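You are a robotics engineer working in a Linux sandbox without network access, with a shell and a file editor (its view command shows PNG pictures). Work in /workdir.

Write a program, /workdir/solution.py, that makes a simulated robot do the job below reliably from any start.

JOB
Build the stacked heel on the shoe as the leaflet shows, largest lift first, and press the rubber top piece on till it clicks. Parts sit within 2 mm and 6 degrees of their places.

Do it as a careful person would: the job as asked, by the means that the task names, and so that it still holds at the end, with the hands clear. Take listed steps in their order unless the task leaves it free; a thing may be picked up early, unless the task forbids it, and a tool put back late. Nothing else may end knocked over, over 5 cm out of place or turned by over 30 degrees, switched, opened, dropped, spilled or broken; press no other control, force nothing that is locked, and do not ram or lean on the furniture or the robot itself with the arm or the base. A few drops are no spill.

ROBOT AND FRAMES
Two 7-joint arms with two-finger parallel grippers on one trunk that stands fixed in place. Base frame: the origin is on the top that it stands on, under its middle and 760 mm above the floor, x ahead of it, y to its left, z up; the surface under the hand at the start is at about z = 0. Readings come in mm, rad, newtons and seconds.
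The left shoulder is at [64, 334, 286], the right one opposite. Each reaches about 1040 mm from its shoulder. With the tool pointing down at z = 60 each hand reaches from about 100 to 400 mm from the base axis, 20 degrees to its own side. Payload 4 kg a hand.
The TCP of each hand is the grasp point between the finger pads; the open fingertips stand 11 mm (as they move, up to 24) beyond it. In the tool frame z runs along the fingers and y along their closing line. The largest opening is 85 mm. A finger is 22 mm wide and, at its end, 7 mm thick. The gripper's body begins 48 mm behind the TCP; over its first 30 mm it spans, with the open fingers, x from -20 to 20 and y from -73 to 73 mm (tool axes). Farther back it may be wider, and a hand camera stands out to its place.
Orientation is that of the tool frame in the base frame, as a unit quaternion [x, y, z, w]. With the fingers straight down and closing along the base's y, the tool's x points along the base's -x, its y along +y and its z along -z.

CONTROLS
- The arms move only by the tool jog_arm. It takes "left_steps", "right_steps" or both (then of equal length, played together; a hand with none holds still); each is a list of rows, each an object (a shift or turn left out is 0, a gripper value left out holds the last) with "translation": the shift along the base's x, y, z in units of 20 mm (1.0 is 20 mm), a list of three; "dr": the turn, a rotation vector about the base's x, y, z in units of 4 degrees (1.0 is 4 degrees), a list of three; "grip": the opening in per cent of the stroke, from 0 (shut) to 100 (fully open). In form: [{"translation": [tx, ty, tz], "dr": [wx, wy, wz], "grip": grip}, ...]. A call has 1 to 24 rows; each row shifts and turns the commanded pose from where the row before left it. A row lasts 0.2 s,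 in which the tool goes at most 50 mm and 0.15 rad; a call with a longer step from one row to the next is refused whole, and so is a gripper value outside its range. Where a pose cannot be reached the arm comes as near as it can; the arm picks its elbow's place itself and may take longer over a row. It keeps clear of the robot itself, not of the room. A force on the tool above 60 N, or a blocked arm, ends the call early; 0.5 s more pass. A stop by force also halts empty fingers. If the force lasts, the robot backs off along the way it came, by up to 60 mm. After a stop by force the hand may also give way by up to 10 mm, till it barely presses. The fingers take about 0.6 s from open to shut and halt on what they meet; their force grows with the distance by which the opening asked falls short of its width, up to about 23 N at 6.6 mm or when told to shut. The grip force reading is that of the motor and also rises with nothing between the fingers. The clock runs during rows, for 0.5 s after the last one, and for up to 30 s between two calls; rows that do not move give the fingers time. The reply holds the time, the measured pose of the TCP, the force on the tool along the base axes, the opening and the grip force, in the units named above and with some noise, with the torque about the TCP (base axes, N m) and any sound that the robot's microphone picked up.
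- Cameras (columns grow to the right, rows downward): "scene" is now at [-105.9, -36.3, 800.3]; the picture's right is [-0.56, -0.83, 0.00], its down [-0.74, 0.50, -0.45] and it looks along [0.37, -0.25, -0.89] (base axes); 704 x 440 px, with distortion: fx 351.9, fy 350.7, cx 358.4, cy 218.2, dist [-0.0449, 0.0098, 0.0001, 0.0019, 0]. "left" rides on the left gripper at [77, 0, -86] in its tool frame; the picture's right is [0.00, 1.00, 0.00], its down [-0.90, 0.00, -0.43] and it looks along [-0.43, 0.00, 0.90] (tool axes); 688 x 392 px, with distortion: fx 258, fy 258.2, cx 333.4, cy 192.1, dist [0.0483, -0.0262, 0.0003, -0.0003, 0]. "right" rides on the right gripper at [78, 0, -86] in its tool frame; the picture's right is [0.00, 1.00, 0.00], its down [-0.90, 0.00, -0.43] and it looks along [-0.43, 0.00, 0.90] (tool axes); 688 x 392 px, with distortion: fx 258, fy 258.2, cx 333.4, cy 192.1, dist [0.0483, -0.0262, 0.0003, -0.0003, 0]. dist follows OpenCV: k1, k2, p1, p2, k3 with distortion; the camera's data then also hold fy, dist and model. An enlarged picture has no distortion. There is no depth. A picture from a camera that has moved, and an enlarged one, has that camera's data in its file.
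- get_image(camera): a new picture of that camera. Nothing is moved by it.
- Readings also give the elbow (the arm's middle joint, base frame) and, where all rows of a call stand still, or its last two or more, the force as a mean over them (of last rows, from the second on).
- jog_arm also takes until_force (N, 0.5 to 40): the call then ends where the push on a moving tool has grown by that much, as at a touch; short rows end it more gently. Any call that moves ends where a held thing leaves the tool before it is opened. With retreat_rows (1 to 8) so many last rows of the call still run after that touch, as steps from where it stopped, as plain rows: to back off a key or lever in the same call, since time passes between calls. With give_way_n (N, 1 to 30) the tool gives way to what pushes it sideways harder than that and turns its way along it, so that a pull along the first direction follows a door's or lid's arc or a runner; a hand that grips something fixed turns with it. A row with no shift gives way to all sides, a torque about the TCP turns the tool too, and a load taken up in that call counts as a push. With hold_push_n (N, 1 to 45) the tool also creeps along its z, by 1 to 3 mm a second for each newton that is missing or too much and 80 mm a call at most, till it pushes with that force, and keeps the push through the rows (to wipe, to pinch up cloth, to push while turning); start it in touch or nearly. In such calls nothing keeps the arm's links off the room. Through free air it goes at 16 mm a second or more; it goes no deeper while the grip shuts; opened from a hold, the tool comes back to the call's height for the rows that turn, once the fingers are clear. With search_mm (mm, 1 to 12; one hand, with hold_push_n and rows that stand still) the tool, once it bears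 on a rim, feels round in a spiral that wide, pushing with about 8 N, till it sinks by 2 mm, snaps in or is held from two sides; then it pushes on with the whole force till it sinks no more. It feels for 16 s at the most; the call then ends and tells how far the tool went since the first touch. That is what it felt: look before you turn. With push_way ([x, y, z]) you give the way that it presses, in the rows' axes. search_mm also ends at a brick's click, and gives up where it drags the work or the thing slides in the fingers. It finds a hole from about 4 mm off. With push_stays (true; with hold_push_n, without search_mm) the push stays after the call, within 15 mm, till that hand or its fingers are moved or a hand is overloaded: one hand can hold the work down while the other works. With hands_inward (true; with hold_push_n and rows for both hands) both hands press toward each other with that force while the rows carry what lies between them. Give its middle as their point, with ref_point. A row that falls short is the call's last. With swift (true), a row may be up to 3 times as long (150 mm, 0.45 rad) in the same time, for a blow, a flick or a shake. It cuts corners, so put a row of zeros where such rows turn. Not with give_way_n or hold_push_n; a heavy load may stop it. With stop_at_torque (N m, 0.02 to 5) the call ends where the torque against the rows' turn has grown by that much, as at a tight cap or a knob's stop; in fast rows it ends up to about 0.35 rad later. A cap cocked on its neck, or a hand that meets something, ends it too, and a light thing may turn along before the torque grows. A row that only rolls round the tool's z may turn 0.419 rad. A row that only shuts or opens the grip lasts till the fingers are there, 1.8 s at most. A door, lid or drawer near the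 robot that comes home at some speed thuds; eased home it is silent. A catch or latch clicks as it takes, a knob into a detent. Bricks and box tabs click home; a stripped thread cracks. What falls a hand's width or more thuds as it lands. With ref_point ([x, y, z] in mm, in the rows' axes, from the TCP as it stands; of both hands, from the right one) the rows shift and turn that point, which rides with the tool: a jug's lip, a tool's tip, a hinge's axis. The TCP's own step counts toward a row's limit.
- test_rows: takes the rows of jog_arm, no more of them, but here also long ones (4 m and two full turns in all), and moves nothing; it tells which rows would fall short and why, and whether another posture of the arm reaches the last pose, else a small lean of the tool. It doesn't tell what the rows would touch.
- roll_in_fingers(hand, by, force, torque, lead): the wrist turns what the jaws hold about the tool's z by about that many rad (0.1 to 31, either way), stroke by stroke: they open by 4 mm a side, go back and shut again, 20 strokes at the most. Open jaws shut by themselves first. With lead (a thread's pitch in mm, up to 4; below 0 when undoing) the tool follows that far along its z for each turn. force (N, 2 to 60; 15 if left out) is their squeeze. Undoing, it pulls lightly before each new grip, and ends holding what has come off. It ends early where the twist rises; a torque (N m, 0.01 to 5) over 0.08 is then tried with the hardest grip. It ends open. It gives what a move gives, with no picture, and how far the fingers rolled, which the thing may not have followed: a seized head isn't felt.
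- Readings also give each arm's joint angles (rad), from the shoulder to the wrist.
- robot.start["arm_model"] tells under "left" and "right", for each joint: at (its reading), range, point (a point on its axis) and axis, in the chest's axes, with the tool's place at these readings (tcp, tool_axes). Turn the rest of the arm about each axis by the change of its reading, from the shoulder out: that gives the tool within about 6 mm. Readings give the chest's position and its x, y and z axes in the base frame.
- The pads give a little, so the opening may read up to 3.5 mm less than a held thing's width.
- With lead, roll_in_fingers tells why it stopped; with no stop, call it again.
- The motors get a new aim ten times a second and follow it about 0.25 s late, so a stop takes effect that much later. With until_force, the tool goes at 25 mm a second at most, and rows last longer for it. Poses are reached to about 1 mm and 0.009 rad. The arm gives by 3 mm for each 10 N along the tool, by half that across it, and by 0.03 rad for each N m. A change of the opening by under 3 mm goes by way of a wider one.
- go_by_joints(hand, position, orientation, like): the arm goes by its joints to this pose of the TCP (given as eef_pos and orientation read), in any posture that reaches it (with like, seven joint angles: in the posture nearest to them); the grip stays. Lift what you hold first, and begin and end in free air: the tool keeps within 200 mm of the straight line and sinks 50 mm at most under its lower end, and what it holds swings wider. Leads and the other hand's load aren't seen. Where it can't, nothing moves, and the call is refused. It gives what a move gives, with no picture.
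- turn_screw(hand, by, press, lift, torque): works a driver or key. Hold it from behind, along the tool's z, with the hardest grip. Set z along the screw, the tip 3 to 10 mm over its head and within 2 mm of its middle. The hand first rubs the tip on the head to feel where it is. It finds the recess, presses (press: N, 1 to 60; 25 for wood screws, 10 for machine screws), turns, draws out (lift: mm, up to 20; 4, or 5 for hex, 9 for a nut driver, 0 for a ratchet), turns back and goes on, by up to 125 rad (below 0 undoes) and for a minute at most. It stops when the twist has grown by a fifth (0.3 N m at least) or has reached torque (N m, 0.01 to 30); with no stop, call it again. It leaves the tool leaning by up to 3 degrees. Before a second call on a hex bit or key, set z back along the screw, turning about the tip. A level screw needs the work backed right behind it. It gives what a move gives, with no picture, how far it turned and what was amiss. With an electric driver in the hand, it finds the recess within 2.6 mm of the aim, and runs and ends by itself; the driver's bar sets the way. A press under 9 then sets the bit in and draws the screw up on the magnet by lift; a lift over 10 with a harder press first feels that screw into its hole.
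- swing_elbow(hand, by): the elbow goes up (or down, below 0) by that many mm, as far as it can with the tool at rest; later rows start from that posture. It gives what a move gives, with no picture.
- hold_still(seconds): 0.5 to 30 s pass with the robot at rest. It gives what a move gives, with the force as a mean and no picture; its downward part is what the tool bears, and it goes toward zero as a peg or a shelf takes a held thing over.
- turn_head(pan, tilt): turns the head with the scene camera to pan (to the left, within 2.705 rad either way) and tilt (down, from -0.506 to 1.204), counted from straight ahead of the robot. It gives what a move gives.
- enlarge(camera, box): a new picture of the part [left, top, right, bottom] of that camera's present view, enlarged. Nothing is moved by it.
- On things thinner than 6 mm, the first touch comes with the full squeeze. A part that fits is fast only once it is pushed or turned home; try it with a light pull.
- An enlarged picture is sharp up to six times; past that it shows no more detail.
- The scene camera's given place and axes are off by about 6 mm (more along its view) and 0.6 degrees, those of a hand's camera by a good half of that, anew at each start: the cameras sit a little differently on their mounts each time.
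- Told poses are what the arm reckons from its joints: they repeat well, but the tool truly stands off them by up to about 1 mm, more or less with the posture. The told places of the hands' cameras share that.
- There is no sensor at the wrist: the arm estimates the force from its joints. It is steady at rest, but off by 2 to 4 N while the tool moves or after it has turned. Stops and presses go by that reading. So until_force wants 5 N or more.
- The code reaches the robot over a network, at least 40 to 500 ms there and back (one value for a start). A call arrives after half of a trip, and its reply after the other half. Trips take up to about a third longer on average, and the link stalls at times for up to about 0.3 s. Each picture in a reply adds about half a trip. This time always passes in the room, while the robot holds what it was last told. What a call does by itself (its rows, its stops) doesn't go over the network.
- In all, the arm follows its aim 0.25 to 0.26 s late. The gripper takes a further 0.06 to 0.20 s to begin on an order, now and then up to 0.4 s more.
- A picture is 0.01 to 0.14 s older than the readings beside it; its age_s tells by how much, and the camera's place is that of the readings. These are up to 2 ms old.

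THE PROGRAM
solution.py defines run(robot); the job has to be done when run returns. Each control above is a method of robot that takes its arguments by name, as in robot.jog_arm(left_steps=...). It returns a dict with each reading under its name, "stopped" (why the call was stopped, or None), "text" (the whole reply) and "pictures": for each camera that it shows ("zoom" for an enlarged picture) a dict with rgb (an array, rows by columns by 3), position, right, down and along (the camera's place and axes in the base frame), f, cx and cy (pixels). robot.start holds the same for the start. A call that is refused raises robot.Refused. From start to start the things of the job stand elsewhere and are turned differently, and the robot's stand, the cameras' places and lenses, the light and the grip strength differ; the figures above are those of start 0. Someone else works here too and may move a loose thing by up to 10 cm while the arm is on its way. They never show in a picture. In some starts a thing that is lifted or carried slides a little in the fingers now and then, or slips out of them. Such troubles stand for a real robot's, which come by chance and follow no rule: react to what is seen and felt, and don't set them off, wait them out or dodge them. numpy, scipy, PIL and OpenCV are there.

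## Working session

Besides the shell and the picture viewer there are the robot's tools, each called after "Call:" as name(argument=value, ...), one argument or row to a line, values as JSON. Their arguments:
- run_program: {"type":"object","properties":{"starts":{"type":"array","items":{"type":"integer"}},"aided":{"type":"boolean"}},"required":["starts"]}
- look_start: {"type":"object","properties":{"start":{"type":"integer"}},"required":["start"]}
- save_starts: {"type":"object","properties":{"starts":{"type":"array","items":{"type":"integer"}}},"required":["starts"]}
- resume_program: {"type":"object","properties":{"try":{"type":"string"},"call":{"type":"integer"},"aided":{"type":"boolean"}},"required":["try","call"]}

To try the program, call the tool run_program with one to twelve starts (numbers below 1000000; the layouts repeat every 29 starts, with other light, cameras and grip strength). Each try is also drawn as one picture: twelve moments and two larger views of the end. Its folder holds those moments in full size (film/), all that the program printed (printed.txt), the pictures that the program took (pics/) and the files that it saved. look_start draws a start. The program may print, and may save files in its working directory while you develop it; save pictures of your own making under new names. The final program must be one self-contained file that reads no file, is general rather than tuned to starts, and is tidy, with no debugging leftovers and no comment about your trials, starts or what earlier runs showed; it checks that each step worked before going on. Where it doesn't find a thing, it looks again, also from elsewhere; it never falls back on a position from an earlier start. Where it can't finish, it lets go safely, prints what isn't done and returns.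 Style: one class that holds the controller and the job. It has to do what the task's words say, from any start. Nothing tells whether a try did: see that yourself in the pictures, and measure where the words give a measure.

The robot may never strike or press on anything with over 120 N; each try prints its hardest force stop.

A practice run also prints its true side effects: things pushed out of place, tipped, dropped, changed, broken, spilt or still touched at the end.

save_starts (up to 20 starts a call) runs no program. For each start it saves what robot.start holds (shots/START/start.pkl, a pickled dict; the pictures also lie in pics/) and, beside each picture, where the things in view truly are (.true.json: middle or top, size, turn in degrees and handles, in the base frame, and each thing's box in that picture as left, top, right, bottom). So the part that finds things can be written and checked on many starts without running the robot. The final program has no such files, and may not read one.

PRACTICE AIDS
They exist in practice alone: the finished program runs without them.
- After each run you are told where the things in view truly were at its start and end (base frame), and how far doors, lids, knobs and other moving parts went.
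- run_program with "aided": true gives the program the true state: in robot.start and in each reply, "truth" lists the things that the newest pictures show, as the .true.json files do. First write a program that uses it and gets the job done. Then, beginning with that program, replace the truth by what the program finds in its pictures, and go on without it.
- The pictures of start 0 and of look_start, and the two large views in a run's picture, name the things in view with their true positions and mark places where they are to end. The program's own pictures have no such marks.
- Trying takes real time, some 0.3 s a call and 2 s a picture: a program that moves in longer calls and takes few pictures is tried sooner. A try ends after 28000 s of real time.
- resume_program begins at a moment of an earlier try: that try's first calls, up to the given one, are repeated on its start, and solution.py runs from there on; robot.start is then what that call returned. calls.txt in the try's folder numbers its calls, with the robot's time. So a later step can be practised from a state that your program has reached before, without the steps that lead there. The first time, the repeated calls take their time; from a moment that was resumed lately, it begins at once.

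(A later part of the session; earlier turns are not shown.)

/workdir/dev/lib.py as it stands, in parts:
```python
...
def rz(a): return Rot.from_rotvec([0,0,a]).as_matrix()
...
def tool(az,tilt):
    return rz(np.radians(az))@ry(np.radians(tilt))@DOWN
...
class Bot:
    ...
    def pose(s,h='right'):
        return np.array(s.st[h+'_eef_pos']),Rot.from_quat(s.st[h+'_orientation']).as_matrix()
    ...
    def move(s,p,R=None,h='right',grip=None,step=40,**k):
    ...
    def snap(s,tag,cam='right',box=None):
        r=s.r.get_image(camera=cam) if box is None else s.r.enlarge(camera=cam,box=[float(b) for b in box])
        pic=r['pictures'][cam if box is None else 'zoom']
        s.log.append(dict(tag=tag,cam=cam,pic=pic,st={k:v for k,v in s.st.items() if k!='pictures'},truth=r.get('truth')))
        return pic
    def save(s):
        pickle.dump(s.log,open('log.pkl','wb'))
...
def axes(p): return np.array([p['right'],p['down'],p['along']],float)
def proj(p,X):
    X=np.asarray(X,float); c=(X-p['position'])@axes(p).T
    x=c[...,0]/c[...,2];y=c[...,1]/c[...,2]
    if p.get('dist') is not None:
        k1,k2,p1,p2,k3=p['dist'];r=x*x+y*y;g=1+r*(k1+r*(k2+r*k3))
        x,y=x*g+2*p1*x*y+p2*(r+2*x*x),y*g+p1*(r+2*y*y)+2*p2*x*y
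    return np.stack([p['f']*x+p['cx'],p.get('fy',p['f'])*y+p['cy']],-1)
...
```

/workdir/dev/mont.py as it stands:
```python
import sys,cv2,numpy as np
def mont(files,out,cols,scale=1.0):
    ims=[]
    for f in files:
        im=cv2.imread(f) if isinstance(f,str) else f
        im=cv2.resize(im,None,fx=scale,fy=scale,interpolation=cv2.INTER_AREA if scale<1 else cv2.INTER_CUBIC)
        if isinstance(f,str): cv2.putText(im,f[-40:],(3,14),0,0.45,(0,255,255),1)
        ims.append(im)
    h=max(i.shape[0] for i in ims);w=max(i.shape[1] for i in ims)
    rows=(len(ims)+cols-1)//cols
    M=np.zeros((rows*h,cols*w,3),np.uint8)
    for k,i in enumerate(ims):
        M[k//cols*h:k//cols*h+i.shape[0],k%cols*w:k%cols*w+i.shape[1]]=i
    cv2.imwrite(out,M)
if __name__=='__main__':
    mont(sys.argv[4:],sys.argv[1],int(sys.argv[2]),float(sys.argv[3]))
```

View /workdir/dev/m1.png

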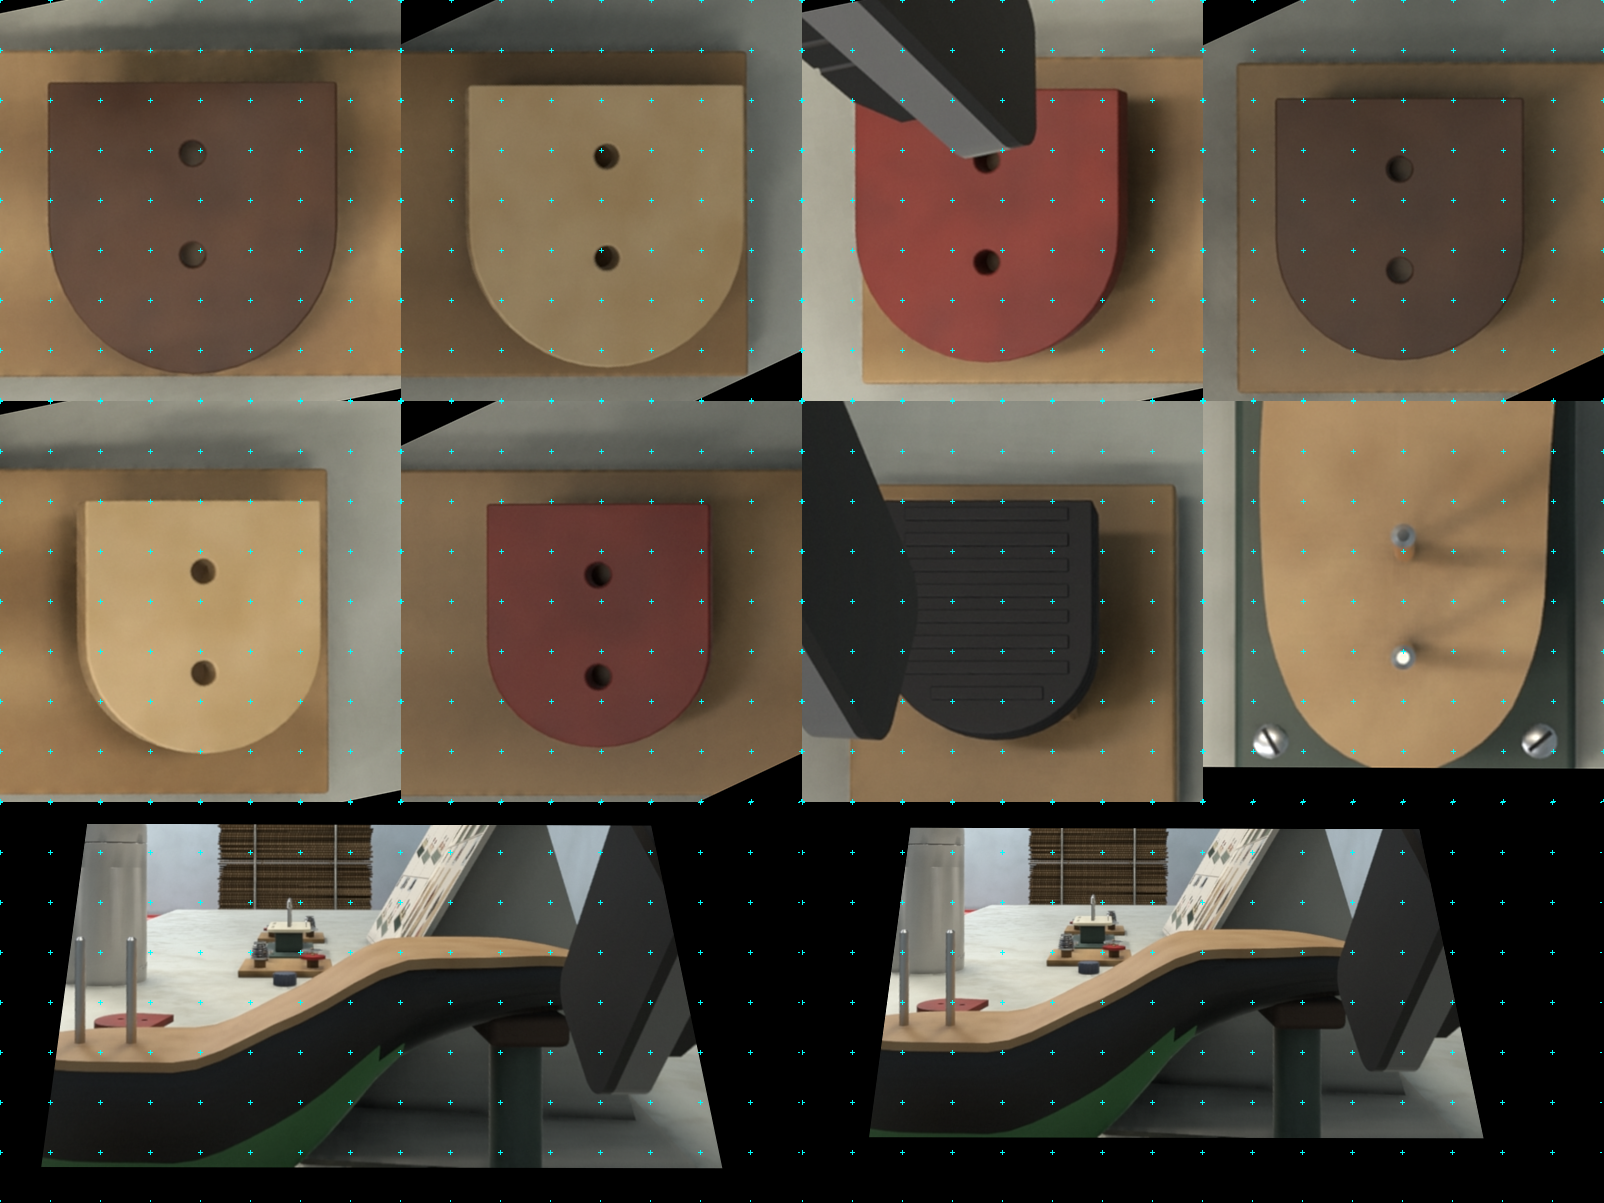

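```bash
cd /workdir; cat > dev/t3.py <<'E'
import sys;sys.path.insert(0,'dev')
from lib import *
from mont import mont
from scipy.optimize import least_squares
from scipy.ndimage import gaussian_filter1d
np.set_printoptions(precision=2,suppress=True,linewidth=200)
L=pickle.load(open('runs/004_start0/log.pkl','rb'))
def outline(w,l,holes=True,step=1.0):
    r=w/2;cx=24-l+r;P=[];N=[];G=[]
    for a in np.linspace(np.pi/2,1.5*np.pi,int(np.pi*r/step)):
        n=np.array([np.cos(a),np.sin(a)]);P.append([cx,0]+r*n);N.append(n);G.append(0)
    for sg in (1,-1):
        for x in np.arange(cx+step,22.5,step):P.append([x,sg*r]);N.append([0,sg]);G.append(1)
    for y in np.arange(-r+1.5,r-1.5,step):P.append([24,y]);N.append([1,0]);G.append(2)
    if holes:
        for x in (10,-10):
            for a in np.arange(24)*np.pi/12:
                n=np.array([np.cos(a),np.sin(a)]);P.append([x,0]+2.7*n);N.append(n);G.append(3)
    return np.c_[P,np.zeros(len(P))],np.c_[N,np.zeros(len(P))],np.array(G)
def fit(p,x,w,l,th=6,holes=True):
    P,N,G=outline(w,l,holes);img=cv2.GaussianBlur(p['rgb'].astype(np.float32),(0,0),1.0)
    x=np.array(x,float)
    for win in (4,3,2,1,.6):
        R=rz(x[3]);W=P@R.T+x[:3];Nw=N@R.T
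        Q=P.copy();Q[(((p['position']-W)*Nw).sum(1)>0)&(G<3),2]=-th
        W=Q@R.T+x[:3];s=np.arange(-win,win+.01,.05)
        uv=proj(p,W[:,None]+Nw[:,None]*s[None,:,None]).astype(np.float32)
        pr=cv2.remap(img,uv[...,0],uv[...,1],cv2.INTER_LINEAR,borderMode=cv2.BORDER_REPLICATE)
        g=np.linalg.norm(gaussian_filter1d(pr,2,axis=1,order=1,mode='nearest'),axis=2)
        k=g.argmax(1);e=uv[np.arange(len(k)),k]
        T=proj(p,W+np.cross(Nw,[0,0,1])*.1)-proj(p,W);n=np.c_[T[:,1],-T[:,0]];sc=np.linalg.norm(n,axis=1)*10;n/=np.linalg.norm(n,axis=1)[:,None]
        f=lambda x:((proj(p,Q@rz(x[3]).T+x[:3])-e)*n).sum(1)/sc
        r=least_squares(f,x,loss='cauchy',f_scale=win/5);x=r.x
    return x,np.mean(abs(r.fun)<.25),[round(float(np.median(r.fun[G==k])),2) for k in range(3+holes)]
if __name__=='__main__':
    T={t['name']:t for e in L for t in e['truth']}
    names=['large brown','large beige','large red','small brown','small beige','small red']
    obs=[]
    for i,e in enumerate(L):
        if '_z' not in e['tag'] or 'side' in e['tag']: continue
        for k,n in enumerate(names):
            t=T[n+' heel lift'];a=np.radians(t['yaw']+90);w=57-2.6*k;l=57.5-2*k
            c=np.array(t['centre'])+rz(a)@[l/2-24,0,3]
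            uv=proj(e['pic'],c+np.array([[30,30,0],[-30,-30,0]]))
            if uv.min()<0 or (uv>[688,390]).any():continue
            x,q,m=fit(e['pic'],[*c,a],w,l);print(i,e['tag'],n,x[:3]-c,np.degrees(x[3]).round(2),q.round(2),m)
            if q>.7: obs.append((i,k,proj(e['pic'],np.array([[20,20,0],[20,-20,0],[-20,20,0],[-20,-20,0]])@rz(x[3]).T+x[:3]),[*c,a]))
    def corr(e,v):
        p=dict(e['pic']);A=axes(p);p['position']=p['position']+A.T@v[:3];A=Rot.from_rotvec(np.radians(v[3:6])).as_matrix().T@A
        p['right'],p['down'],p['along']=A;p['f']*=1+v[6]/100;return p
    def m(x,y): return ((x%654)/0.95,(y%372)/0.95)
    pins=[(5,m(1643,79),m(1643,168)),(9,m(1029,450.5),m(1029,540)),(24,m(306,1198),m(307,1285)),(18,m(1299,972),m(1244,972))]
    def res(v):
        r=[]
        for i,k,uv,c in obs:
            x=v[11+4*k:15+4*k]+c;p=corr(L[i],v)
            r.append(((proj(p,np.array([[20,20,0],[20,-20,0],[-20,20,0],[-20,-20,0]])@rz(x[3]).T+x[:3])-uv)/p['f']*((x[:3]-p['position'])@p['along'])).ravel())
        for i,a,b in pins:
            p=corr(L[i],v);x=v[7:11]+[220,-327,116,0]
            r.append(((proj(p,np.array([[-10,0,0],[10,0,0]])@rz(x[3]).T+x[:3])-[a,b])/p['f']*((x[:3]-p['position'])@p['along'])).ravel())
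        return np.concatenate(r+[v[11:]*.01])
    r=least_squares(res,np.zeros(35));print(r.x[:7],r.x[7:11]);print(r.x[11:].reshape(-1,4));print(r.fun[:-24].std(),abs(r.fun).max(),r.fun[-40:-24])
E
python3 dev/t3.py
```

```text
2 survey_z1 large brown [-5.63  3.91 -4.75] -11.65 0.54 [0.03, 0.04, -0.04, -0.22]
10 right_z1 small brown [1.59 0.37 0.88] -24.78 0.61 [-0.11, 0.03, -0.03, 0.08]
11 right_z2 small red [ 1.62 -1.18  1.34] -24.91 0.59 [-0.09, 0.03, -0.01, 0.06]
15 right2_z2 small red [ 1.48 -1.06  7.35] -20.47 0.42 [-0.13, 0.17, -0.43, -0.11]
20 board2_z0 large beige [ 1.35 -2.11 -0.1 ] -24.82 0.62 [-0.19, 0.07, -0.03, -0.0]
21 board2_z1 small red [ 3.07 -0.01 -0.97] -24.76 0.63 [-0.14, 0.04, -0.01, 0.13]
22 board2_z2 small brown [-0.86 -0.37  5.61] -28.77 0.4 [-0.03, 0.04, 0.02, 0.07]
24 left_z0 small brown [ -3.05 -14.61 -19.53] -24.92 0.55 [-0.37, 0.1, -0.07, 0.25]
25 left_z1 small beige [-6.15  2.73  1.69] -11.84 0.72 [0.03, -0.06, 0.06, 0.3]
26 left_z2 large brown [ 4.95 -3.74 16.29] -11.84 0.6 [-0.04, 0.05, -0.01, -0.13]
28 board1_z0 small beige [ 1.61 -0.42  1.06] -11.86 0.59 [-0.19, 0.03, -0.02, -0.23]
29 board1_z1 large brown [0.93 1.33 3.78] -11.75 0.55 [-0.33, 0.05, -0.1, -0.05]
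30 board1_z2 large red [ 0.54  6.29 -4.62] -11.83 0.52 [-0.22, 0.03, -0.06, -0.13]
[-2.43  6.98  6.03  0.14 -0.25 -0.14 -2.77] [ 6.38 -4.32  5.63  0.  ]
[[-0.    0.   -0.    0.  ]
 [-0.    0.   -0.   -0.  ]
 [-0.   -0.    0.   -0.  ]
 [-0.   -0.   -0.    0.  ]
 [ 0.05 -1.21  4.23  0.  ]
 [ 0.    0.    0.    0.  ]]
0.05523898792126459 0.21702338215828884 [-0.05  0.06  0.05 -0.22  0.01 -0.01 -0.02  0.09  0.03  0.01 -0.03  0.07  0.    0.01 -0.   -0.01]
```

```bash
cd /workdir; cat > dev/t4.py <<'E'
import sys;sys.path.insert(0,'dev')
from t3 import *
T={t['name']:t for e in L for t in e['truth']}
names=['large brown','large beige','large red','small brown','small beige','small red']
import matplotlib; matplotlib.use('Agg'); import matplotlib.pyplot as plt
fig,ax=plt.subplots(5,1,figsize=(14,11))
for j,(i,k) in enumerate([(29,0),(20,1),(10,3),(28,4),(21,5)]):
    t=T[names[k]+' heel lift'];a=np.radians(t['yaw']+90);w=57-2.6*k;l=57.5-2*k;p=L[i]['pic']
    c=np.array(t['centre'])+rz(a)@[l/2-24,0,3]
    x,q,m=fit(p,[*c,a],w,l)
    P,N,G=outline(w,l,True,.3);R=rz(x[3]);W=P@R.T+x[:3];Nw=N@R.T;s=np.arange(-2,2.01,.05)
    uv=proj(p,W[:,None]+Nw[:,None]*s[None,:,None]).astype(np.float32)
    pr=cv2.remap(p['rgb'],uv[...,0],uv[...,1],cv2.INTER_LINEAR)
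    ax[j].imshow(np.clip(pr.transpose(1,0,2)*1.4,0,255).astype('uint8'),aspect='auto',extent=[0,len(P),2,-2]);ax[j].axhline(0,lw=.4,c='c')
plt.tight_layout();plt.savefig('dev/m1.png',dpi=80)
E
python3 dev/t4.py
```

```text
Traceback (most recent call last):
  File "/workdir/dev/t4.py", line 5, in <module>
    import matplotlib; matplotlib.use('Agg'); import matplotlib.pyplot as plt
    ^^^^^^^^^^^^^^^^^
ModuleNotFoundError: No module named 'matplotlib'
```

View /workdir/dev/m1.png

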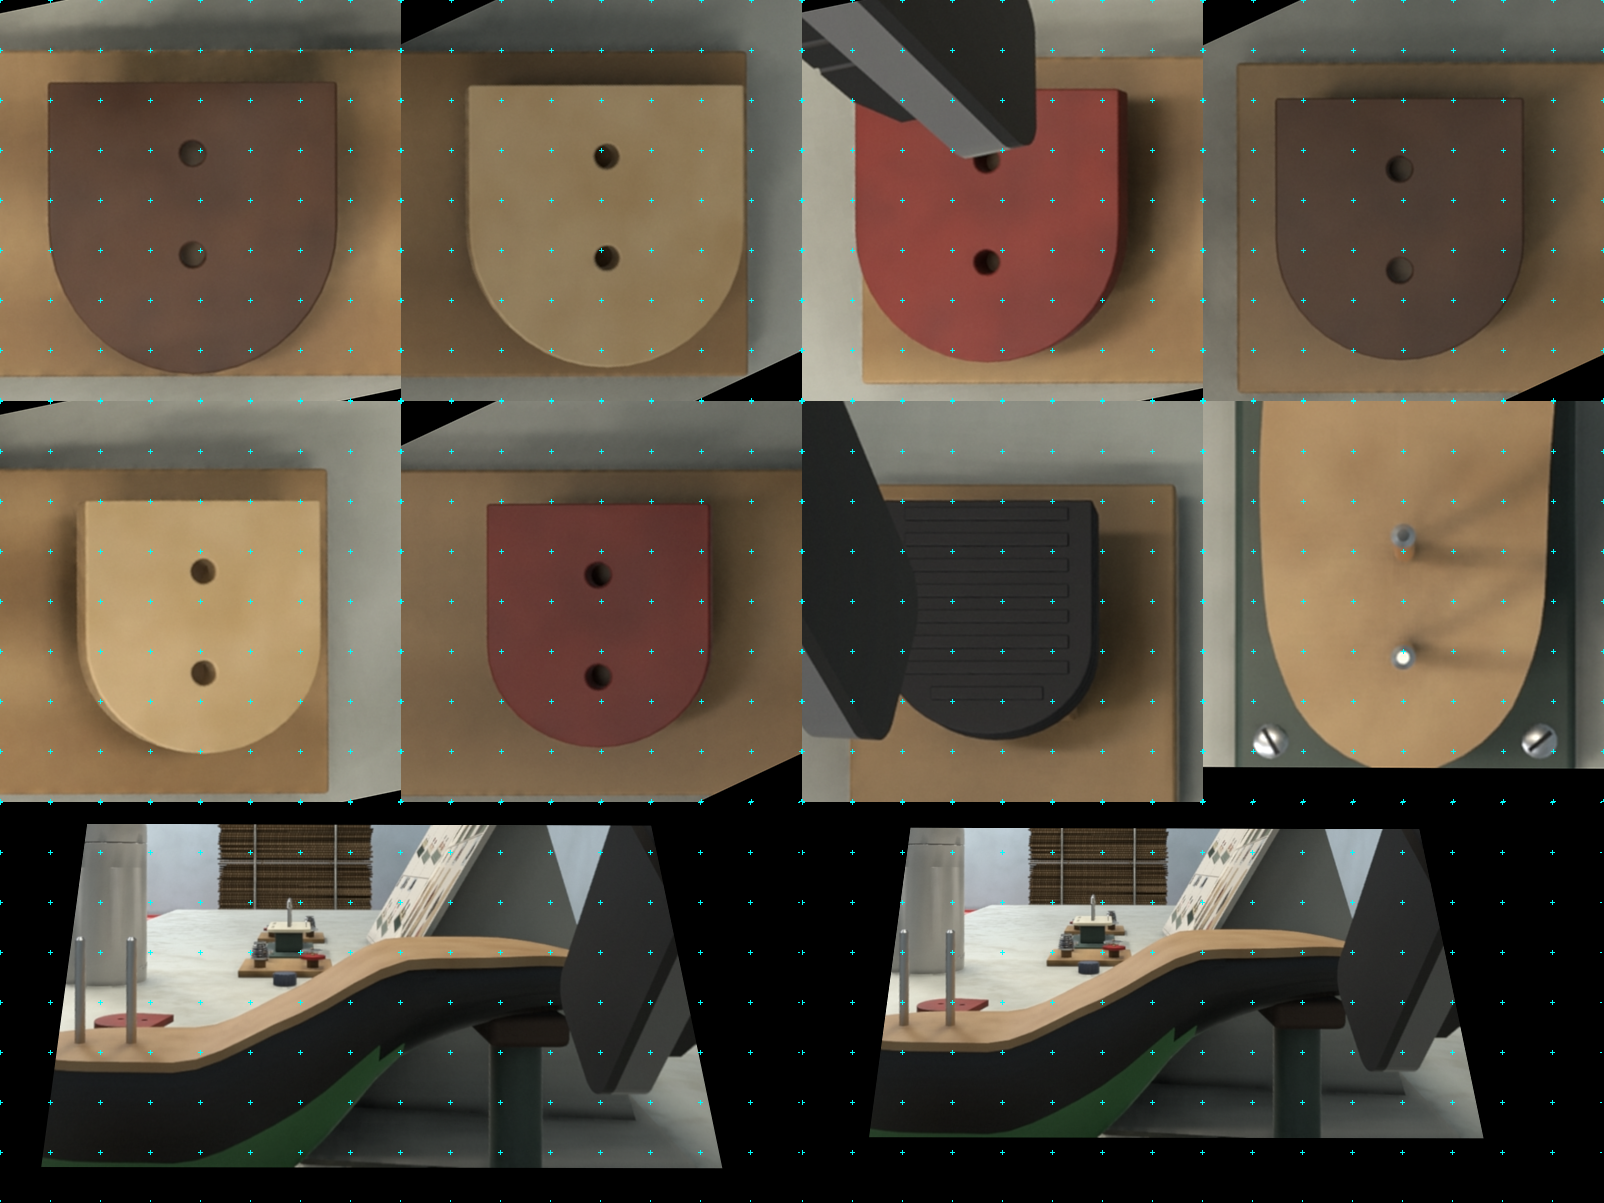

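```bash
cd /workdir; python3 - <<'E'
s=open('dev/t4.py').read()
s=s.replace("import matplotlib; matplotlib.use('Agg'); import matplotlib.pyplot as plt\nfig,ax=plt.subplots(5,1,figsize=(14,11))","ims=[]")
s=s[:s.index("    ax[j]")]+"""    im=np.clip(pr.transpose(1,0,2)*1.4,0,255).astype('uint8')[...,::-1].copy();im[40,::6]=(255,255,0);ims.append(im)
mont(ims,'dev/m1.png',1,1.5)
"""
open('dev/t4.py','w').write(s)
E
python3 dev/t4.py
```

```text
(no output)
```

View /workdir/dev/m1.png

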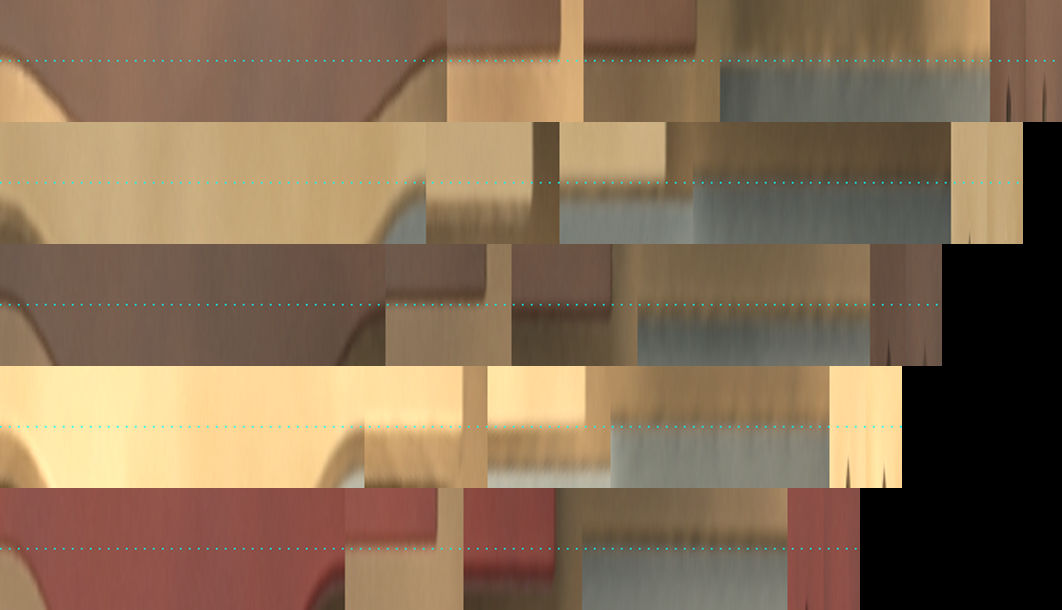

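```bash
cd /workdir; sed -i 's|\[l/2-24,0,3\]|[0,0,3]|' dev/t3.py dev/t4.py; python3 dev/t3.py; python3 dev/t4.py
```

```text
2 survey_z1 large brown [ 4.84 -8.98 23.65] -11.9 0.63 [0.11, -0.04, 0.03, 0.01]
10 right_z1 small brown [-3.37  2.34  3.33] -25.01 0.68 [-0.04, 0.24, 0.02, -0.04]
11 right_z2 small red [ 1.39 -1.08  1.34] -24.87 0.57 [-0.07, 0.03, -0.0, 0.06]
15 right2_z2 small red [ 1.32 -1.    7.59] -20.52 0.46 [-0.09, 0.23, -0.09, -0.1]
20 board2_z0 large beige [-1.22  0.28  2.61] -24.87 0.72 [-0.01, 0.28, -0.03, 0.26]
21 board2_z1 small red [ 2.81  0.1  -0.97] -24.69 0.61 [-0.09, 0.05, -0.01, 0.14]
22 board2_z2 small brown [-2.79  0.89  5.07] -25.97 0.68 [0.01, 0.02, -0.14, 0.21]
25 left_z1 small beige [-5.42  2.58  1.68] -11.85 0.73 [0.02, -0.03, 0.06, 0.28]
26 left_z2 large brown [-2.48  6.13 -4.46] -11.64 0.72 [-0.04, 0.01, -0.01, 0.2]
28 board1_z0 small beige [-4.07  1.68  3.65] -12.05 0.68 [-0.01, 0.32, -0.04, 0.29]
29 board1_z1 large brown [-0.32  1.59  3.12] -11.9 0.9 [0.1, -0.06, 0.0, -0.06]
30 board1_z2 large red [-1.91  7.   -5.15] -11.58 0.66 [0.04, -0.06, 0.04, 0.19]
[-0.05  6.23  0.21 -0.39 -0.78 -0.02 -0.16] [ 7.33 -3.91  7.04  0.  ]
[[ 7.24 -1.12  2.31  0.  ]
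 [ 6.45 -2.48  3.4   0.  ]
 [ 0.    0.   -0.    0.  ]
 [ 0.    0.   -0.   -0.  ]
 [ 2.79 -1.68  0.97  0.  ]
 [ 0.    0.    0.    0.  ]]
0.2643455970767713 0.9351566190769545 [-0.25  0.01 -0.15 -0.21  0.16 -0.02 -0.    0.17  0.11  0.01  0.14  0.04  0.08  0.02 -0.08 -0.02]
```

View /workdir/dev/m1.png

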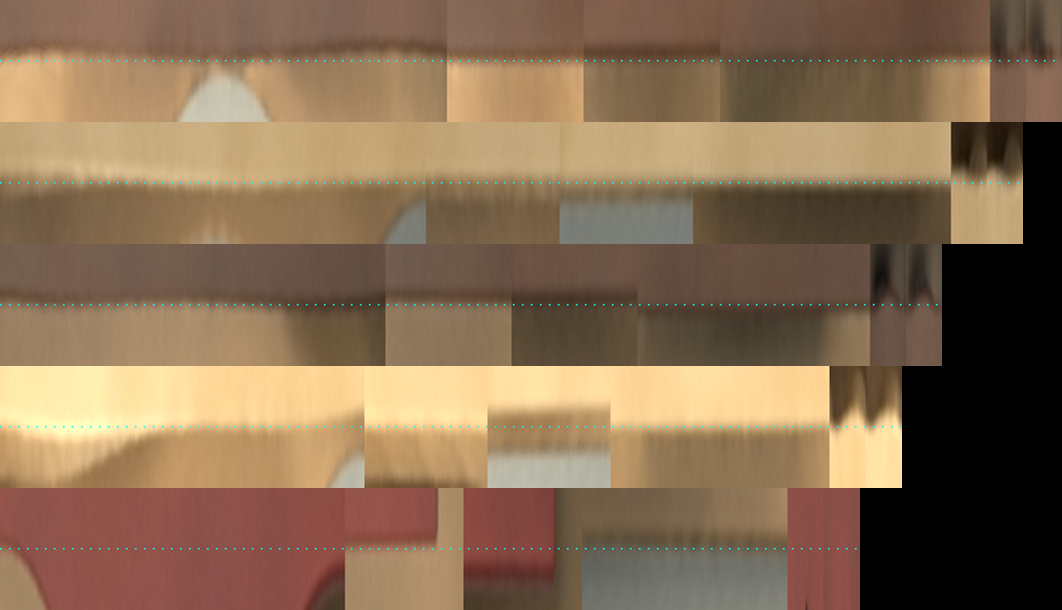

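```bash
cd /workdir; python3 - <<'E'
import sys;sys.path.insert(0,'dev')
from lib import *
np.set_printoptions(precision=3,suppress=True,linewidth=200)
for s in range(0,32,3):
    d=pickle.load(open(f'shots/{s}/start.pkl','rb'));p=d['pictures']['right'];R=Rot.from_quat(d['right_orientation']).as_matrix()
    print(s,R.T@(p['position']-d['right_eef_pos']),R.T@p['along'],p['f'],p['fy'],p['cx'],p['cy'],p['dist'],p['rgb'].shape)
print(sorted(pickle.load(open(f'shots/{s}/start.pkl','rb'))['pictures']['right']['f'] for s in range(32)))
E
cat > dev/e2.py <<'E'
def zoom(b,tag,p,x,half):
    uv=proj(p,np.array(x,float)); d=(np.array(x)-p['position'])@p['along']; h=max(33,half*p['f']/d)
    box=[max(0,uv[0]-h*1.755),max(0,uv[1]-h),min(688,uv[0]+h*1.755),min(392,uv[1]+h)]
    return b.snap(tag,box=box)
def run(robot):
    b=Bot(robot)
    b.move([420,280,400],h='left')
    b.move([330,-560,330],tool(0,25))
    b.move([470,-500,330],tool(0,25)); p=b.snap('survey2')
    t,R=b.pose()
    zoom(b,'fingers',p,t+R@[0,0,0],36)
    zoom(b,'fingerA',p,t+R@[0,45,0],18)
    b.move([310,-380,330],tool(0,25)); p=b.snap('survey1')
    t,R=b.pose()
    zoom(b,'fingers',p,t+R@[0,0,0],36)
    b.save()
E
cat dev/lib.py dev/e2.py > solution.py
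```

```text
0 [ 77.2   0.7 -86.1] [-0.429 -0.001  0.903] 258.0 258.2 333.4 192.1 [ 0.048 -0.026  0.    -0.     0.   ] (392, 688, 3)
3 [ 76.9  -0.3 -86.7] [-0.43  -0.002  0.903] 258.0 258.2 333.4 192.1 [ 0.048 -0.026  0.    -0.     0.   ] (392, 688, 3)
6 [ 77.    0.3 -86.3] [-0.43   0.     0.903] 258.0 258.2 333.4 192.1 [ 0.048 -0.026  0.    -0.     0.   ] (392, 688, 3)
9 [ 76.6   0.2 -86.2] [-0.429 -0.     0.903] 258.0 258.2 333.4 192.1 [ 0.048 -0.026  0.    -0.     0.   ] (392, 688, 3)
12 [ 76.5  -0.4 -86.8] [-0.43   0.     0.903] 258.0 258.2 333.4 192.1 [ 0.048 -0.026  0.    -0.     0.   ] (392, 688, 3)
15 [ 77.3     0.045 -86.7  ] [-0.43   0.002  0.903] 258.0 258.2 333.4 192.1 [ 0.048 -0.026  0.    -0.     0.   ] (392, 688, 3)
18 [ 76.3  -0.4 -86.4] [-0.43  -0.001  0.903] 258.0 258.2 333.4 192.1 [ 0.048 -0.026  0.    -0.     0.   ] (392, 688, 3)
21 [ 76.3    0.02 -86.5 ] [-0.43  -0.001  0.903] 258.0 258.2 333.4 192.1 [ 0.048 -0.026  0.    -0.     0.   ] (392, 688, 3)
24 [ 76.8  -0.4 -86.2] [-0.431 -0.001  0.902] 258.0 258.2 333.4 192.1 [ 0.048 -0.026  0.    -0.     0.   ] (392, 688, 3)
27 [ 76.528   0.447 -86.353] [-0.431 -0.     0.902] 258.0 258.2 333.4 192.1 [ 0.048 -0.026  0.    -0.     0.   ] (392, 688, 3)
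30 [ 77.327   0.127 -86.755] [-0.429 -0.001  0.903] 258.0 258.2 333.4 192.1 [ 0.048 -0.026  0.    -0.     0.   ] (392, 688, 3)
[258.0, 258.0, 258.0, 258.0, 258.0, 258.0, 258.0, 258.0, 258.0, 258.0, 258.0, 258.0, 258.0, 258.0, 258.0, 258.0, 258.0, 258.0, 258.0, 258.0, 258.0, 258.0, 258.0, 258.0, 258.0, 258.0, 258.0, 258.0, 258.0, 258.0, 258.0, 258.0]
```

Call:
run_program(
  starts=[0,2,5,7,15,25],
  aided=true,
)

```text
start 0: the program ran to its end; ended at 11 s after 9 calls; force stops 0; side effects: none; picture: runs/005_start0/film.png
truly, at the start (base frame, mm): large brown heel lift middle [146.0, -118.0, 23.0], turned -102.0 degrees; large beige heel lift middle [140.0, -604.0, 23.0], turned -115.0 degrees; large red heel lift middle [166.0, -30.0, 23.0], turned -102.0 degrees; small brown heel lift middle [217.0, -442.0, 23.0], turned -115.0 degrees; small beige heel lift middle [131.0, -206.0, 23.0], turned -102.0 degrees; small red heel lift middle [181.0, -524.0, 23.0], turned -115.0 degrees; rubber top piece middle [326.0, -499.0, 24.0], turned -87.0 degrees; leaflet middle [423.0, -57.0, 133.0], turned -98.0 degrees; lift board middle [179.0, -523.0, 10.0], turned -115.0 degrees; lift board middle [149.0, -118.0, 10.0], turned -102.0 degrees
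truly, at the end (base frame, mm): large brown heel lift middle [146.0, -118.0, 23.0], turned -102.0 degrees; large beige heel lift middle [140.0, -604.0, 23.0], turned -115.0 degrees; large red heel lift middle [166.0, -30.0, 23.0], turned -102.0 degrees; small brown heel lift middle [217.0, -442.0, 23.0], turned -115.0 degrees; small beige heel lift middle [131.0, -206.0, 23.0], turned -102.0 degrees; small red heel lift middle [181.0, -524.0, 23.0], turned -115.0 degrees; rubber top piece middle [326.0, -499.0, 24.0], turned -87.0 degrees; top piece block middle [325.0, -499.0, 10.0], turned -87.0 degrees; lift board middle [179.0, -523.0, 10.0], turned -115.0 degrees; felt pad middle [315.0, 385.0, 24.0], turned -90.0 degrees; thumb nut middle [280.0, 300.0, 8.0], turned -90.0 degrees; tension spring middle [245.0, 385.0, 33.0], turned -90.0 degrees; leaflet middle [423.0, -57.0, 133.0], turned -98.0 degrees; tension disc middle [315.0, 455.0, 24.0], turned -90.0 degrees; peg board middle [280.0, 420.0, 14.0], turned -90.0 degrees; lift board middle [149.0, -118.0, 10.0], turned -102.0 degrees
move [420 280 400] err [ 0.   0.6 -0.6] [-0.11  0.    0.  ] q [0.093, 0.119, -0.045, 1.436, 0.003, 1.588, 3.004] F [1.1, -1.6, 0.2] w 85.2
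move [ 330 -560  330] err [-0.4  0.5  0.2] [-0.14  0.07 -0.09] q [-0.332, 0.377, 0.283, 1.417, 0.148, 1.721, -2.534] F [-0.8, 0.0, 1.4] w 85.2
move [ 470 -500  330] err [ 1.1  0.8 -0.1] [-0.11  0.07  0.02] q [-0.183, 0.649, 0.265, 0.965, 0.021, 1.944, -2.709] F [-0.4, 0.1, 0.9] w 85.2
move [ 310 -380  330] err [-1.5 -0.4  0.1] [ 0.14 -0.18  0.09] q [0.026, 0.188, 0.197, 1.669, 0.037, 1.714, -2.965] F [-0.4, -0.2, -0.3] w 85.2

start 2: the program ran to its end; ended at 12 s after 9 calls; force stops 0; side effects: none; picture: runs/005_start2/film.png
truly, at the start (base frame, mm): large brown heel lift middle [217.0, -149.0, 23.0], turned -119.0 degrees; large beige heel lift middle [138.0, -616.0, 23.0], turned -70.0 degrees; large red heel lift middle [262.0, -71.0, 23.0], turned -119.0 degrees; small brown heel lift middle [78.0, -446.0, 23.0], turned -70.0 degrees; small beige heel lift middle [177.0, -230.0, 23.0], turned -119.0 degrees; small red heel lift middle [110.0, -530.0, 23.0], turned -70.0 degrees; rubber top piece middle [391.0, -489.0, 24.0], turned -80.0 degrees; leaflet middle [461.0, -130.0, 133.0], turned -81.0 degrees; lift board middle [108.0, -531.0, 10.0], turned -70.0 degrees; lift board middle [219.0, -151.0, 10.0], turned -119.0 degrees
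truly, at the end (base frame, mm): large brown heel lift middle [217.0, -149.0, 23.0], turned -119.0 degrees; large beige heel lift middle [138.0, -616.0, 23.0], turned -70.0 degrees; large red heel lift middle [262.0, -71.0, 23.0], turned -119.0 degrees; small brown heel lift middle [78.0, -446.0, 23.0], turned -70.0 degrees; small beige heel lift middle [177.0, -230.0, 23.0], turned -119.0 degrees; small red heel lift middle [110.0, -530.0, 23.0], turned -70.0 degrees; rubber top piece middle [391.0, -489.0, 24.0], turned -80.0 degrees; top piece block middle [390.0, -489.0, 10.0], turned -80.0 degrees; leaflet middle [461.0, -130.0, 133.0], turned -81.0 degrees; lift board middle [219.0, -151.0, 10.0], turned -119.0 degrees; lift board middle [108.0, -531.0, 10.0], turned -70.0 degrees; felt pad middle [265.0, 335.0, 24.0], turned -90.0 degrees; tension disc middle [265.0, 405.0, 24.0], turned -90.0 degrees; thumb nut middle [230.0, 250.0, 8.0], turned -90.0 degrees; leaflet middle [469.0, 580.0, 133.0], turned -90.0 degrees; peg board middle [230.0, 370.0, 14.0], turned -90.0 degrees
move [420 280 400] err [ 0.  -1.2  0.6] [0. 0. 0.] q [0.295, 0.117, 0.185, 1.435, -0.023, 1.595, 3.03] F [-1.8, 2.3, -0.9] w 85.1
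move [ 330 -560  330] err [ 0.7  0.2 -0.5] [-0.14 -0.04 -0.09] q [-0.661, 0.389, -0.208, 1.401, 0.269, 1.752, -2.695] F [0.4, 0.5, -0.3] w 85.1
move [ 470 -500  330] err [-0.3  0.2 -0.5] [-0.02  0.07 -0.11] q [-0.389, 0.654, -0.183, 0.96, 0.22, 1.962, -2.885] F [-0.1, -0.1, -1.7] w 85.1
move [ 310 -380  330] err [ 0.2 -0.5  1. ] [-0.14 -0.18 -0.09] q [-0.225, 0.199, -0.11, 1.653, 0.07, 1.723, -3.035] F [-0.6, 0.1, -1.1] w 85.1

start 5: the program ran to its end; ended at 11 s after 9 calls; force stops 0; side effects: none; picture: runs/005_start5/film.png
truly, at the start (base frame, mm): large brown heel lift middle [204.0, -188.0, 23.0], turned -79.0 degrees; large beige heel lift middle [192.0, -683.0, 23.0], turned -72.0 degrees; large red heel lift middle [190.0, -100.0, 23.0], turned -79.0 degrees; small brown heel lift middle [139.0, -511.0, 23.0], turned -72.0 degrees; small beige heel lift middle [225.0, -276.0, 23.0], turned -79.0 degrees; small red heel lift middle [169.0, -596.0, 23.0], turned -72.0 degrees; rubber top piece middle [379.0, -652.0, 24.0], turned -110.0 degrees; leaflet middle [530.0, -246.0, 133.0], turned -81.0 degrees; lift board middle [167.0, -597.0, 10.0], turned -72.0 degrees
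truly, at the end (base frame, mm): large brown heel lift middle [204.0, -188.0, 23.0], turned -79.0 degrees; large beige heel lift middle [192.0, -683.0, 23.0], turned -72.0 degrees; large red heel lift middle [190.0, -100.0, 23.0], turned -79.0 degrees; small brown heel lift middle [139.0, -511.0, 23.0], turned -72.0 degrees; small beige heel lift middle [225.0, -276.0, 23.0], turned -79.0 degrees; small red heel lift middle [169.0, -596.0, 23.0], turned -72.0 degrees; rubber top piece middle [379.0, -652.0, 24.0], turned -110.0 degrees; leaflet middle [530.0, -246.0, 133.0], turned -81.0 degrees; lift board middle [207.0, -188.0, 10.0], turned -79.0 degrees; felt pad middle [315.0, 285.0, 24.0], turned -90.0 degrees; tension disc middle [315.0, 355.0, 24.0], turned -90.0 degrees; tension spring middle [245.0, 285.0, 33.0], turned -90.0 degrees; leaflet middle [519.0, 530.0, 133.0], turned -90.0 degrees; lift board middle [167.0, -597.0, 10.0], turned -72.0 degrees; peg board middle [280.0, 320.0, 14.0], turned -90.0 degrees; tension disc middle [245.0, 355.0, 24.0], turned -90.0 degrees
move [420 280 400] err [ 1.3 -0.1  0. ] [0.   0.11 0.  ] q [-0.084, 0.133, -0.257, 1.422, 0.033, 1.592, 2.971] F [-1.2, -1.5, 0.8] w 85.0
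move [ 330 -560  330] err [0.6 0.  0.4] [0.   0.07 0.  ] q [-0.412, 0.377, 0.166, 1.408, 0.176, 1.73, -2.569] F [-0.1, 2.1, -0.3] w 85.0
move [ 470 -500  330] err [-0.9 -0.5  0.7] [-0.02 -0.04 -0.11] q [-0.237, 0.641, 0.157, 0.97, 0.068, 1.943, -2.749] F [-0.3, 1.1, -1.3] w 85.0
move [ 310 -380  330] err [ 1.4  0.2 -0.1] [-0.02 -0.04 -0.11] q [-0.061, 0.197, 0.091, 1.656, 0.045, 1.719, -2.993] F [-1.2, 1.6, -1.5] w 85.0

start 7: the program ran to its end; ended at 10 s after 9 calls; force stops 0; side effects: none; picture: runs/005_start7/film.png
truly, at the start (base frame, mm): large brown heel lift middle [170.0, -137.0, 23.0], turned -112.0 degrees; large beige heel lift middle [186.0, -634.0, 23.0], turned -92.0 degrees; large red heel lift middle [206.0, -55.0, 23.0], turned -112.0 degrees; small brown heel lift middle [194.0, -454.0, 23.0], turned -92.0 degrees; small beige heel lift middle [140.0, -222.0, 23.0], turned -112.0 degrees; small red heel lift middle [193.0, -544.0, 23.0], turned -92.0 degrees; rubber top piece middle [321.0, -520.0, 24.0], turned -100.0 degrees; leaflet middle [478.0, -17.0, 133.0], turned -80.0 degrees; lift board middle [191.0, -544.0, 10.0], turned -92.0 degrees; top piece block middle [320.0, -520.0, 10.0], turned -100.0 degrees
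truly, at the end (base frame, mm): large brown heel lift middle [170.0, -137.0, 23.0], turned -112.0 degrees; large beige heel lift middle [186.0, -634.0, 23.0], turned -92.0 degrees; large red heel lift middle [206.0, -55.0, 23.0], turned -112.0 degrees; small brown heel lift middle [194.0, -454.0, 23.0], turned -92.0 degrees; small beige heel lift middle [140.0, -222.0, 23.0], turned -112.0 degrees; small red heel lift middle [193.0, -544.0, 23.0], turned -92.0 degrees; rubber top piece middle [321.0, -520.0, 24.0], turned -100.0 degrees; top piece block middle [320.0, -520.0, 10.0], turned -100.0 degrees; lift board middle [191.0, -544.0, 10.0], turned -92.0 degrees; felt pad middle [315.0, 385.0, 24.0], turned -90.0 degrees; thumb nut middle [280.0, 300.0, 8.0], turned -90.0 degrees; tension spring middle [245.0, 385.0, 33.0], turned -90.0 degrees; lift board middle [173.0, -138.0, 10.0], turned -112.0 degrees; tension disc middle [315.0, 455.0, 24.0], turned -90.0 degrees; leaflet middle [478.0, -17.0, 133.0], turned -80.0 degrees; peg board middle [280.0, 420.0, 14.0], turned -90.0 degrees
move [420 280 400] err [-0.5  0.  -0.6] [0. 0. 0.] q [0.307, 0.113, 0.202, 1.443, -0.023, 1.588, 3.033] F [0.0, -1.0, 0.6] w 85.2
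move [ 330 -560  330] err [-0.9 -0.6  0.4] [ 0.16 -0.04  0.2 ] q [-0.686, 0.389, -0.239, 1.401, 0.276, 1.756, -2.693] F [0.1, -2.2, -0.7] w 85.2
move [ 470 -500  330] err [-0.1  1.1 -0.1] [ 0.04 -0.04 -0.36] q [-0.358, 0.649, -0.11, 0.962, 0.183, 1.955, -2.861] F [0.4, -2.7, 0.6] w 85.2
move [ 310 -380  330] err [ 0.5  0.4 -0.4] [-0.34 -0.04  0.07] q [-0.243, 0.201, -0.14, 1.655, 0.075, 1.719, -3.047] F [-0.4, -2.6, 0.2] w 85.2

start 15: the program ran to its end; ended at 10 s after 9 calls; force stops 0; side effects: none; picture: runs/005_start15/film.png
truly, at the start (base frame, mm): large brown heel lift middle [257.0, -12.0, 23.0], turned -94.0 degrees; large beige heel lift middle [202.0, -590.0, 23.0], turned -89.0 degrees; large red heel lift middle [265.0, 78.0, 23.0], turned -94.0 degrees; small brown heel lift middle [200.0, -410.0, 23.0], turned -89.0 degrees; small beige heel lift middle [254.0, -102.0, 23.0], turned -94.0 degrees; small red heel lift middle [204.0, -500.0, 23.0], turned -89.0 degrees; rubber top piece middle [400.0, -399.0, 24.0], turned -95.0 degrees; leaflet middle [440.0, 27.0, 133.0], turned -89.0 degrees; top piece block middle [399.0, -399.0, 10.0], turned -95.0 degrees; lift board middle [260.0, -12.0, 10.0], turned -94.0 degrees; lift board middle [202.0, -500.0, 10.0], turned -89.0 degrees
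truly, at the end (base frame, mm): large brown heel lift middle [257.0, -12.0, 23.0], turned -94.0 degrees; large beige heel lift middle [202.0, -590.0, 23.0], turned -89.0 degrees; large red heel lift middle [265.0, 78.0, 23.0], turned -94.0 degrees; small brown heel lift middle [200.0, -410.0, 23.0], turned -89.0 degrees; small beige heel lift middle [254.0, -102.0, 23.0], turned -94.0 degrees; small red heel lift middle [204.0, -500.0, 23.0], turned -89.0 degrees; rubber top piece middle [400.0, -399.0, 24.0], turned -95.0 degrees; top piece block middle [399.0, -399.0, 10.0], turned -95.0 degrees; lift board middle [202.0, -500.0, 10.0], turned -89.0 degrees; leaflet middle [440.0, 27.0, 133.0], turned -89.0 degrees; felt pad middle [265.0, 435.0, 24.0], turned -90.0 degrees; thumb nut middle [230.0, 350.0, 8.0], turned -90.0 degrees
move [420 280 400] err [0.9 0.  0.1] [0. 0. 0.] q [0.079, 0.12, -0.065, 1.431, 0.007, 1.59, 3.0] F [-0.2, -0.7, -0.1] w 85.1
move [ 330 -560  330] err [ 0.3 -0.1 -0.5] [0.25 0.07 0.06] q [0.098, 0.501, 1.016, 1.429, -0.08, 1.717, -2.22] F [-1.2, 0.5, 0.2] w 85.1
move [ 470 -500  330] err [ 0.1 -0.4  0.5] [-0.31  0.18  0.19] q [0.086, 0.745, 0.939, 0.984, -0.291, 1.983, -2.417] F [-0.5, 0.2, 0.0] w 85.1
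move [ 310 -380  330] err [-0.7  0.  -0.3] [-0.14 -0.29 -0.09] q [0.682, 0.274, 1.059, 1.688, -0.072, 1.717, -2.731] F [-0.9, -0.4, 0.7] w 85.1

start 25: the program ran to its end; ended at 10 s after 9 calls; force stops 0; side effects: none; picture: runs/005_start25/film.png
truly, at the start (base frame, mm): large brown heel lift middle [203.0, -317.0, 23.0], turned -81.0 degrees; large beige heel lift middle [134.0, -824.0, 23.0], turned -113.0 degrees; large red heel lift middle [191.0, -227.0, 23.0], turned -81.0 degrees; small brown heel lift middle [206.0, -659.0, 23.0], turned -113.0 degrees; small beige heel lift middle [220.0, -405.0, 23.0], turned -81.0 degrees; small red heel lift middle [172.0, -743.0, 23.0], turned -113.0 degrees; rubber top piece middle [391.0, -697.0, 24.0], turned -111.0 degrees; lift board middle [170.0, -742.0, 10.0], turned -113.0 degrees; leaflet middle [518.0, -270.0, 133.0], turned -104.0 degrees
truly, at the end (base frame, mm): large brown heel lift middle [203.0, -317.0, 23.0], turned -81.0 degrees; large beige heel lift middle [134.0, -824.0, 23.0], turned -113.0 degrees; large red heel lift middle [191.0, -227.0, 23.0], turned -81.0 degrees; small brown heel lift middle [206.0, -659.0, 23.0], turned -113.0 degrees; small beige heel lift middle [220.0, -405.0, 23.0], turned -81.0 degrees; small red heel lift middle [172.0, -743.0, 23.0], turned -113.0 degrees; rubber top piece middle [391.0, -697.0, 24.0], turned -111.0 degrees; leaflet middle [518.0, -270.0, 133.0], turned -104.0 degrees; lift board middle [206.0, -316.0, 10.0], turned -81.0 degrees; leaflet middle [519.0, 430.0, 133.0], turned -90.0 degrees; tension disc middle [315.0, 255.0, 24.0], turned -90.0 degrees; felt pad middle [315.0, 185.0, 24.0], turned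 -90.0 degrees; tension disc middle [245.0, 255.0, 24.0], turned -90.0 degrees; tension spring middle [245.0, 185.0, 33.0], turned -90.0 degrees; peg board middle [280.0, 220.0, 14.0], turned -90.0 degrees
move [420 280 400] err [-0.5 -0.1  0. ] [-0.11  0.    0.11] q [0.204, 0.113, 0.082, 1.44, -0.01, 1.588, 3.019] F [1.2, -0.1, 1.3] w 85.0
move [ 330 -560  330] err [-0.8 -0.9  0.1] [-0.14 -0.04 -0.09] q [-0.695, 0.391, -0.255, 1.401, 0.284, 1.758, -2.707] F [-0.5, -1.1, 1.8] w 85.0
move [ 470 -500  330] err [-0.1  0.4  0.2] [-0.14  0.18 -0.09] q [-0.36, 0.651, -0.122, 0.958, 0.195, 1.958, -2.861] F [0.6, -0.4, 0.2] w 85.0
move [ 310 -380  330] err [1.7 0.3 0.1] [ 0.36 -0.18  0.04] q [-0.26, 0.204, -0.15, 1.649, 0.07, 1.721, -3.04] F [-1.0, 0.1, 1.5] w 85.0
```

```bash
cd /workdir; python3 - <<'E'
import sys;sys.path.insert(0,'dev')
from lib import *
from mont import mont
np.set_printoptions(precision=2,suppress=True,linewidth=200)
L=pickle.load(open('runs/004_start0/log.pkl','rb'))
for e in L:
    if '_z' in e['tag'] or e['cam']!='right':continue
    d=e['st'];p=e['pic'];R=Rot.from_quat(d['right_orientation']).as_matrix()
    print(R.T@(p['position']-d['right_eef_pos']),R.T@p['along']*100,R.T@p['right']*100, axes(p)@(d['right_eef_pos']-p['position']))
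ims=[]
for s in [0,2,5,7,15,25]:
    L=pickle.load(open(f'runs/005_start{s}/log.pkl','rb'))
    ims+=[L[i]['pic']['rgb'][...,::-1] for i in (3,1,2)]
mont(ims,'dev/m1.png',3,.8)
E
```

```text
[ 77.34  -0.33 -86.27] [-42.92   0.23  90.32] [  0.06 100.    -0.22] [  0.09  32.82 111.11]
[ 77.69   0.37 -86.53] [-43.12   0.18  90.23] [  0.02 100.    -0.19] [ -0.55  32.78 111.58]
[ 77.38   0.56 -86.12] [-42.84   0.    90.36] [ -0.16 100.    -0.08] [ -0.51  33.04 110.97]
[ 77.71   0.98 -86.16] [-42.74  -0.18  90.41] [ -0.1  100.     0.15] [ -0.77  33.44 111.11]
[ 77.38   0.38 -86.35] [-42.96  -0.03  90.3 ] [ -0.   100.     0.03] [ -0.36  32.78 111.22]
[ 77.56  -0.69 -85.57] [-43.28   0.04  90.14] [ -0.21 100.    -0.14] [  0.73  32.88 110.71]
[ 77.29   0.43 -86.39] [-43.06  -0.09  90.26] [ -0.09 100.     0.07] [ -0.31  32.56 111.25]
[ 77.35  -0.53 -86.32] [-42.81   0.49  90.37] [  0.06 100.    -0.51] [  0.05  32.95 111.13]
[ 77.29   0.27 -86.17] [-42.99   0.34  90.29] [  0.03 100.    -0.37] [ -0.61  32.75 111.03]
```

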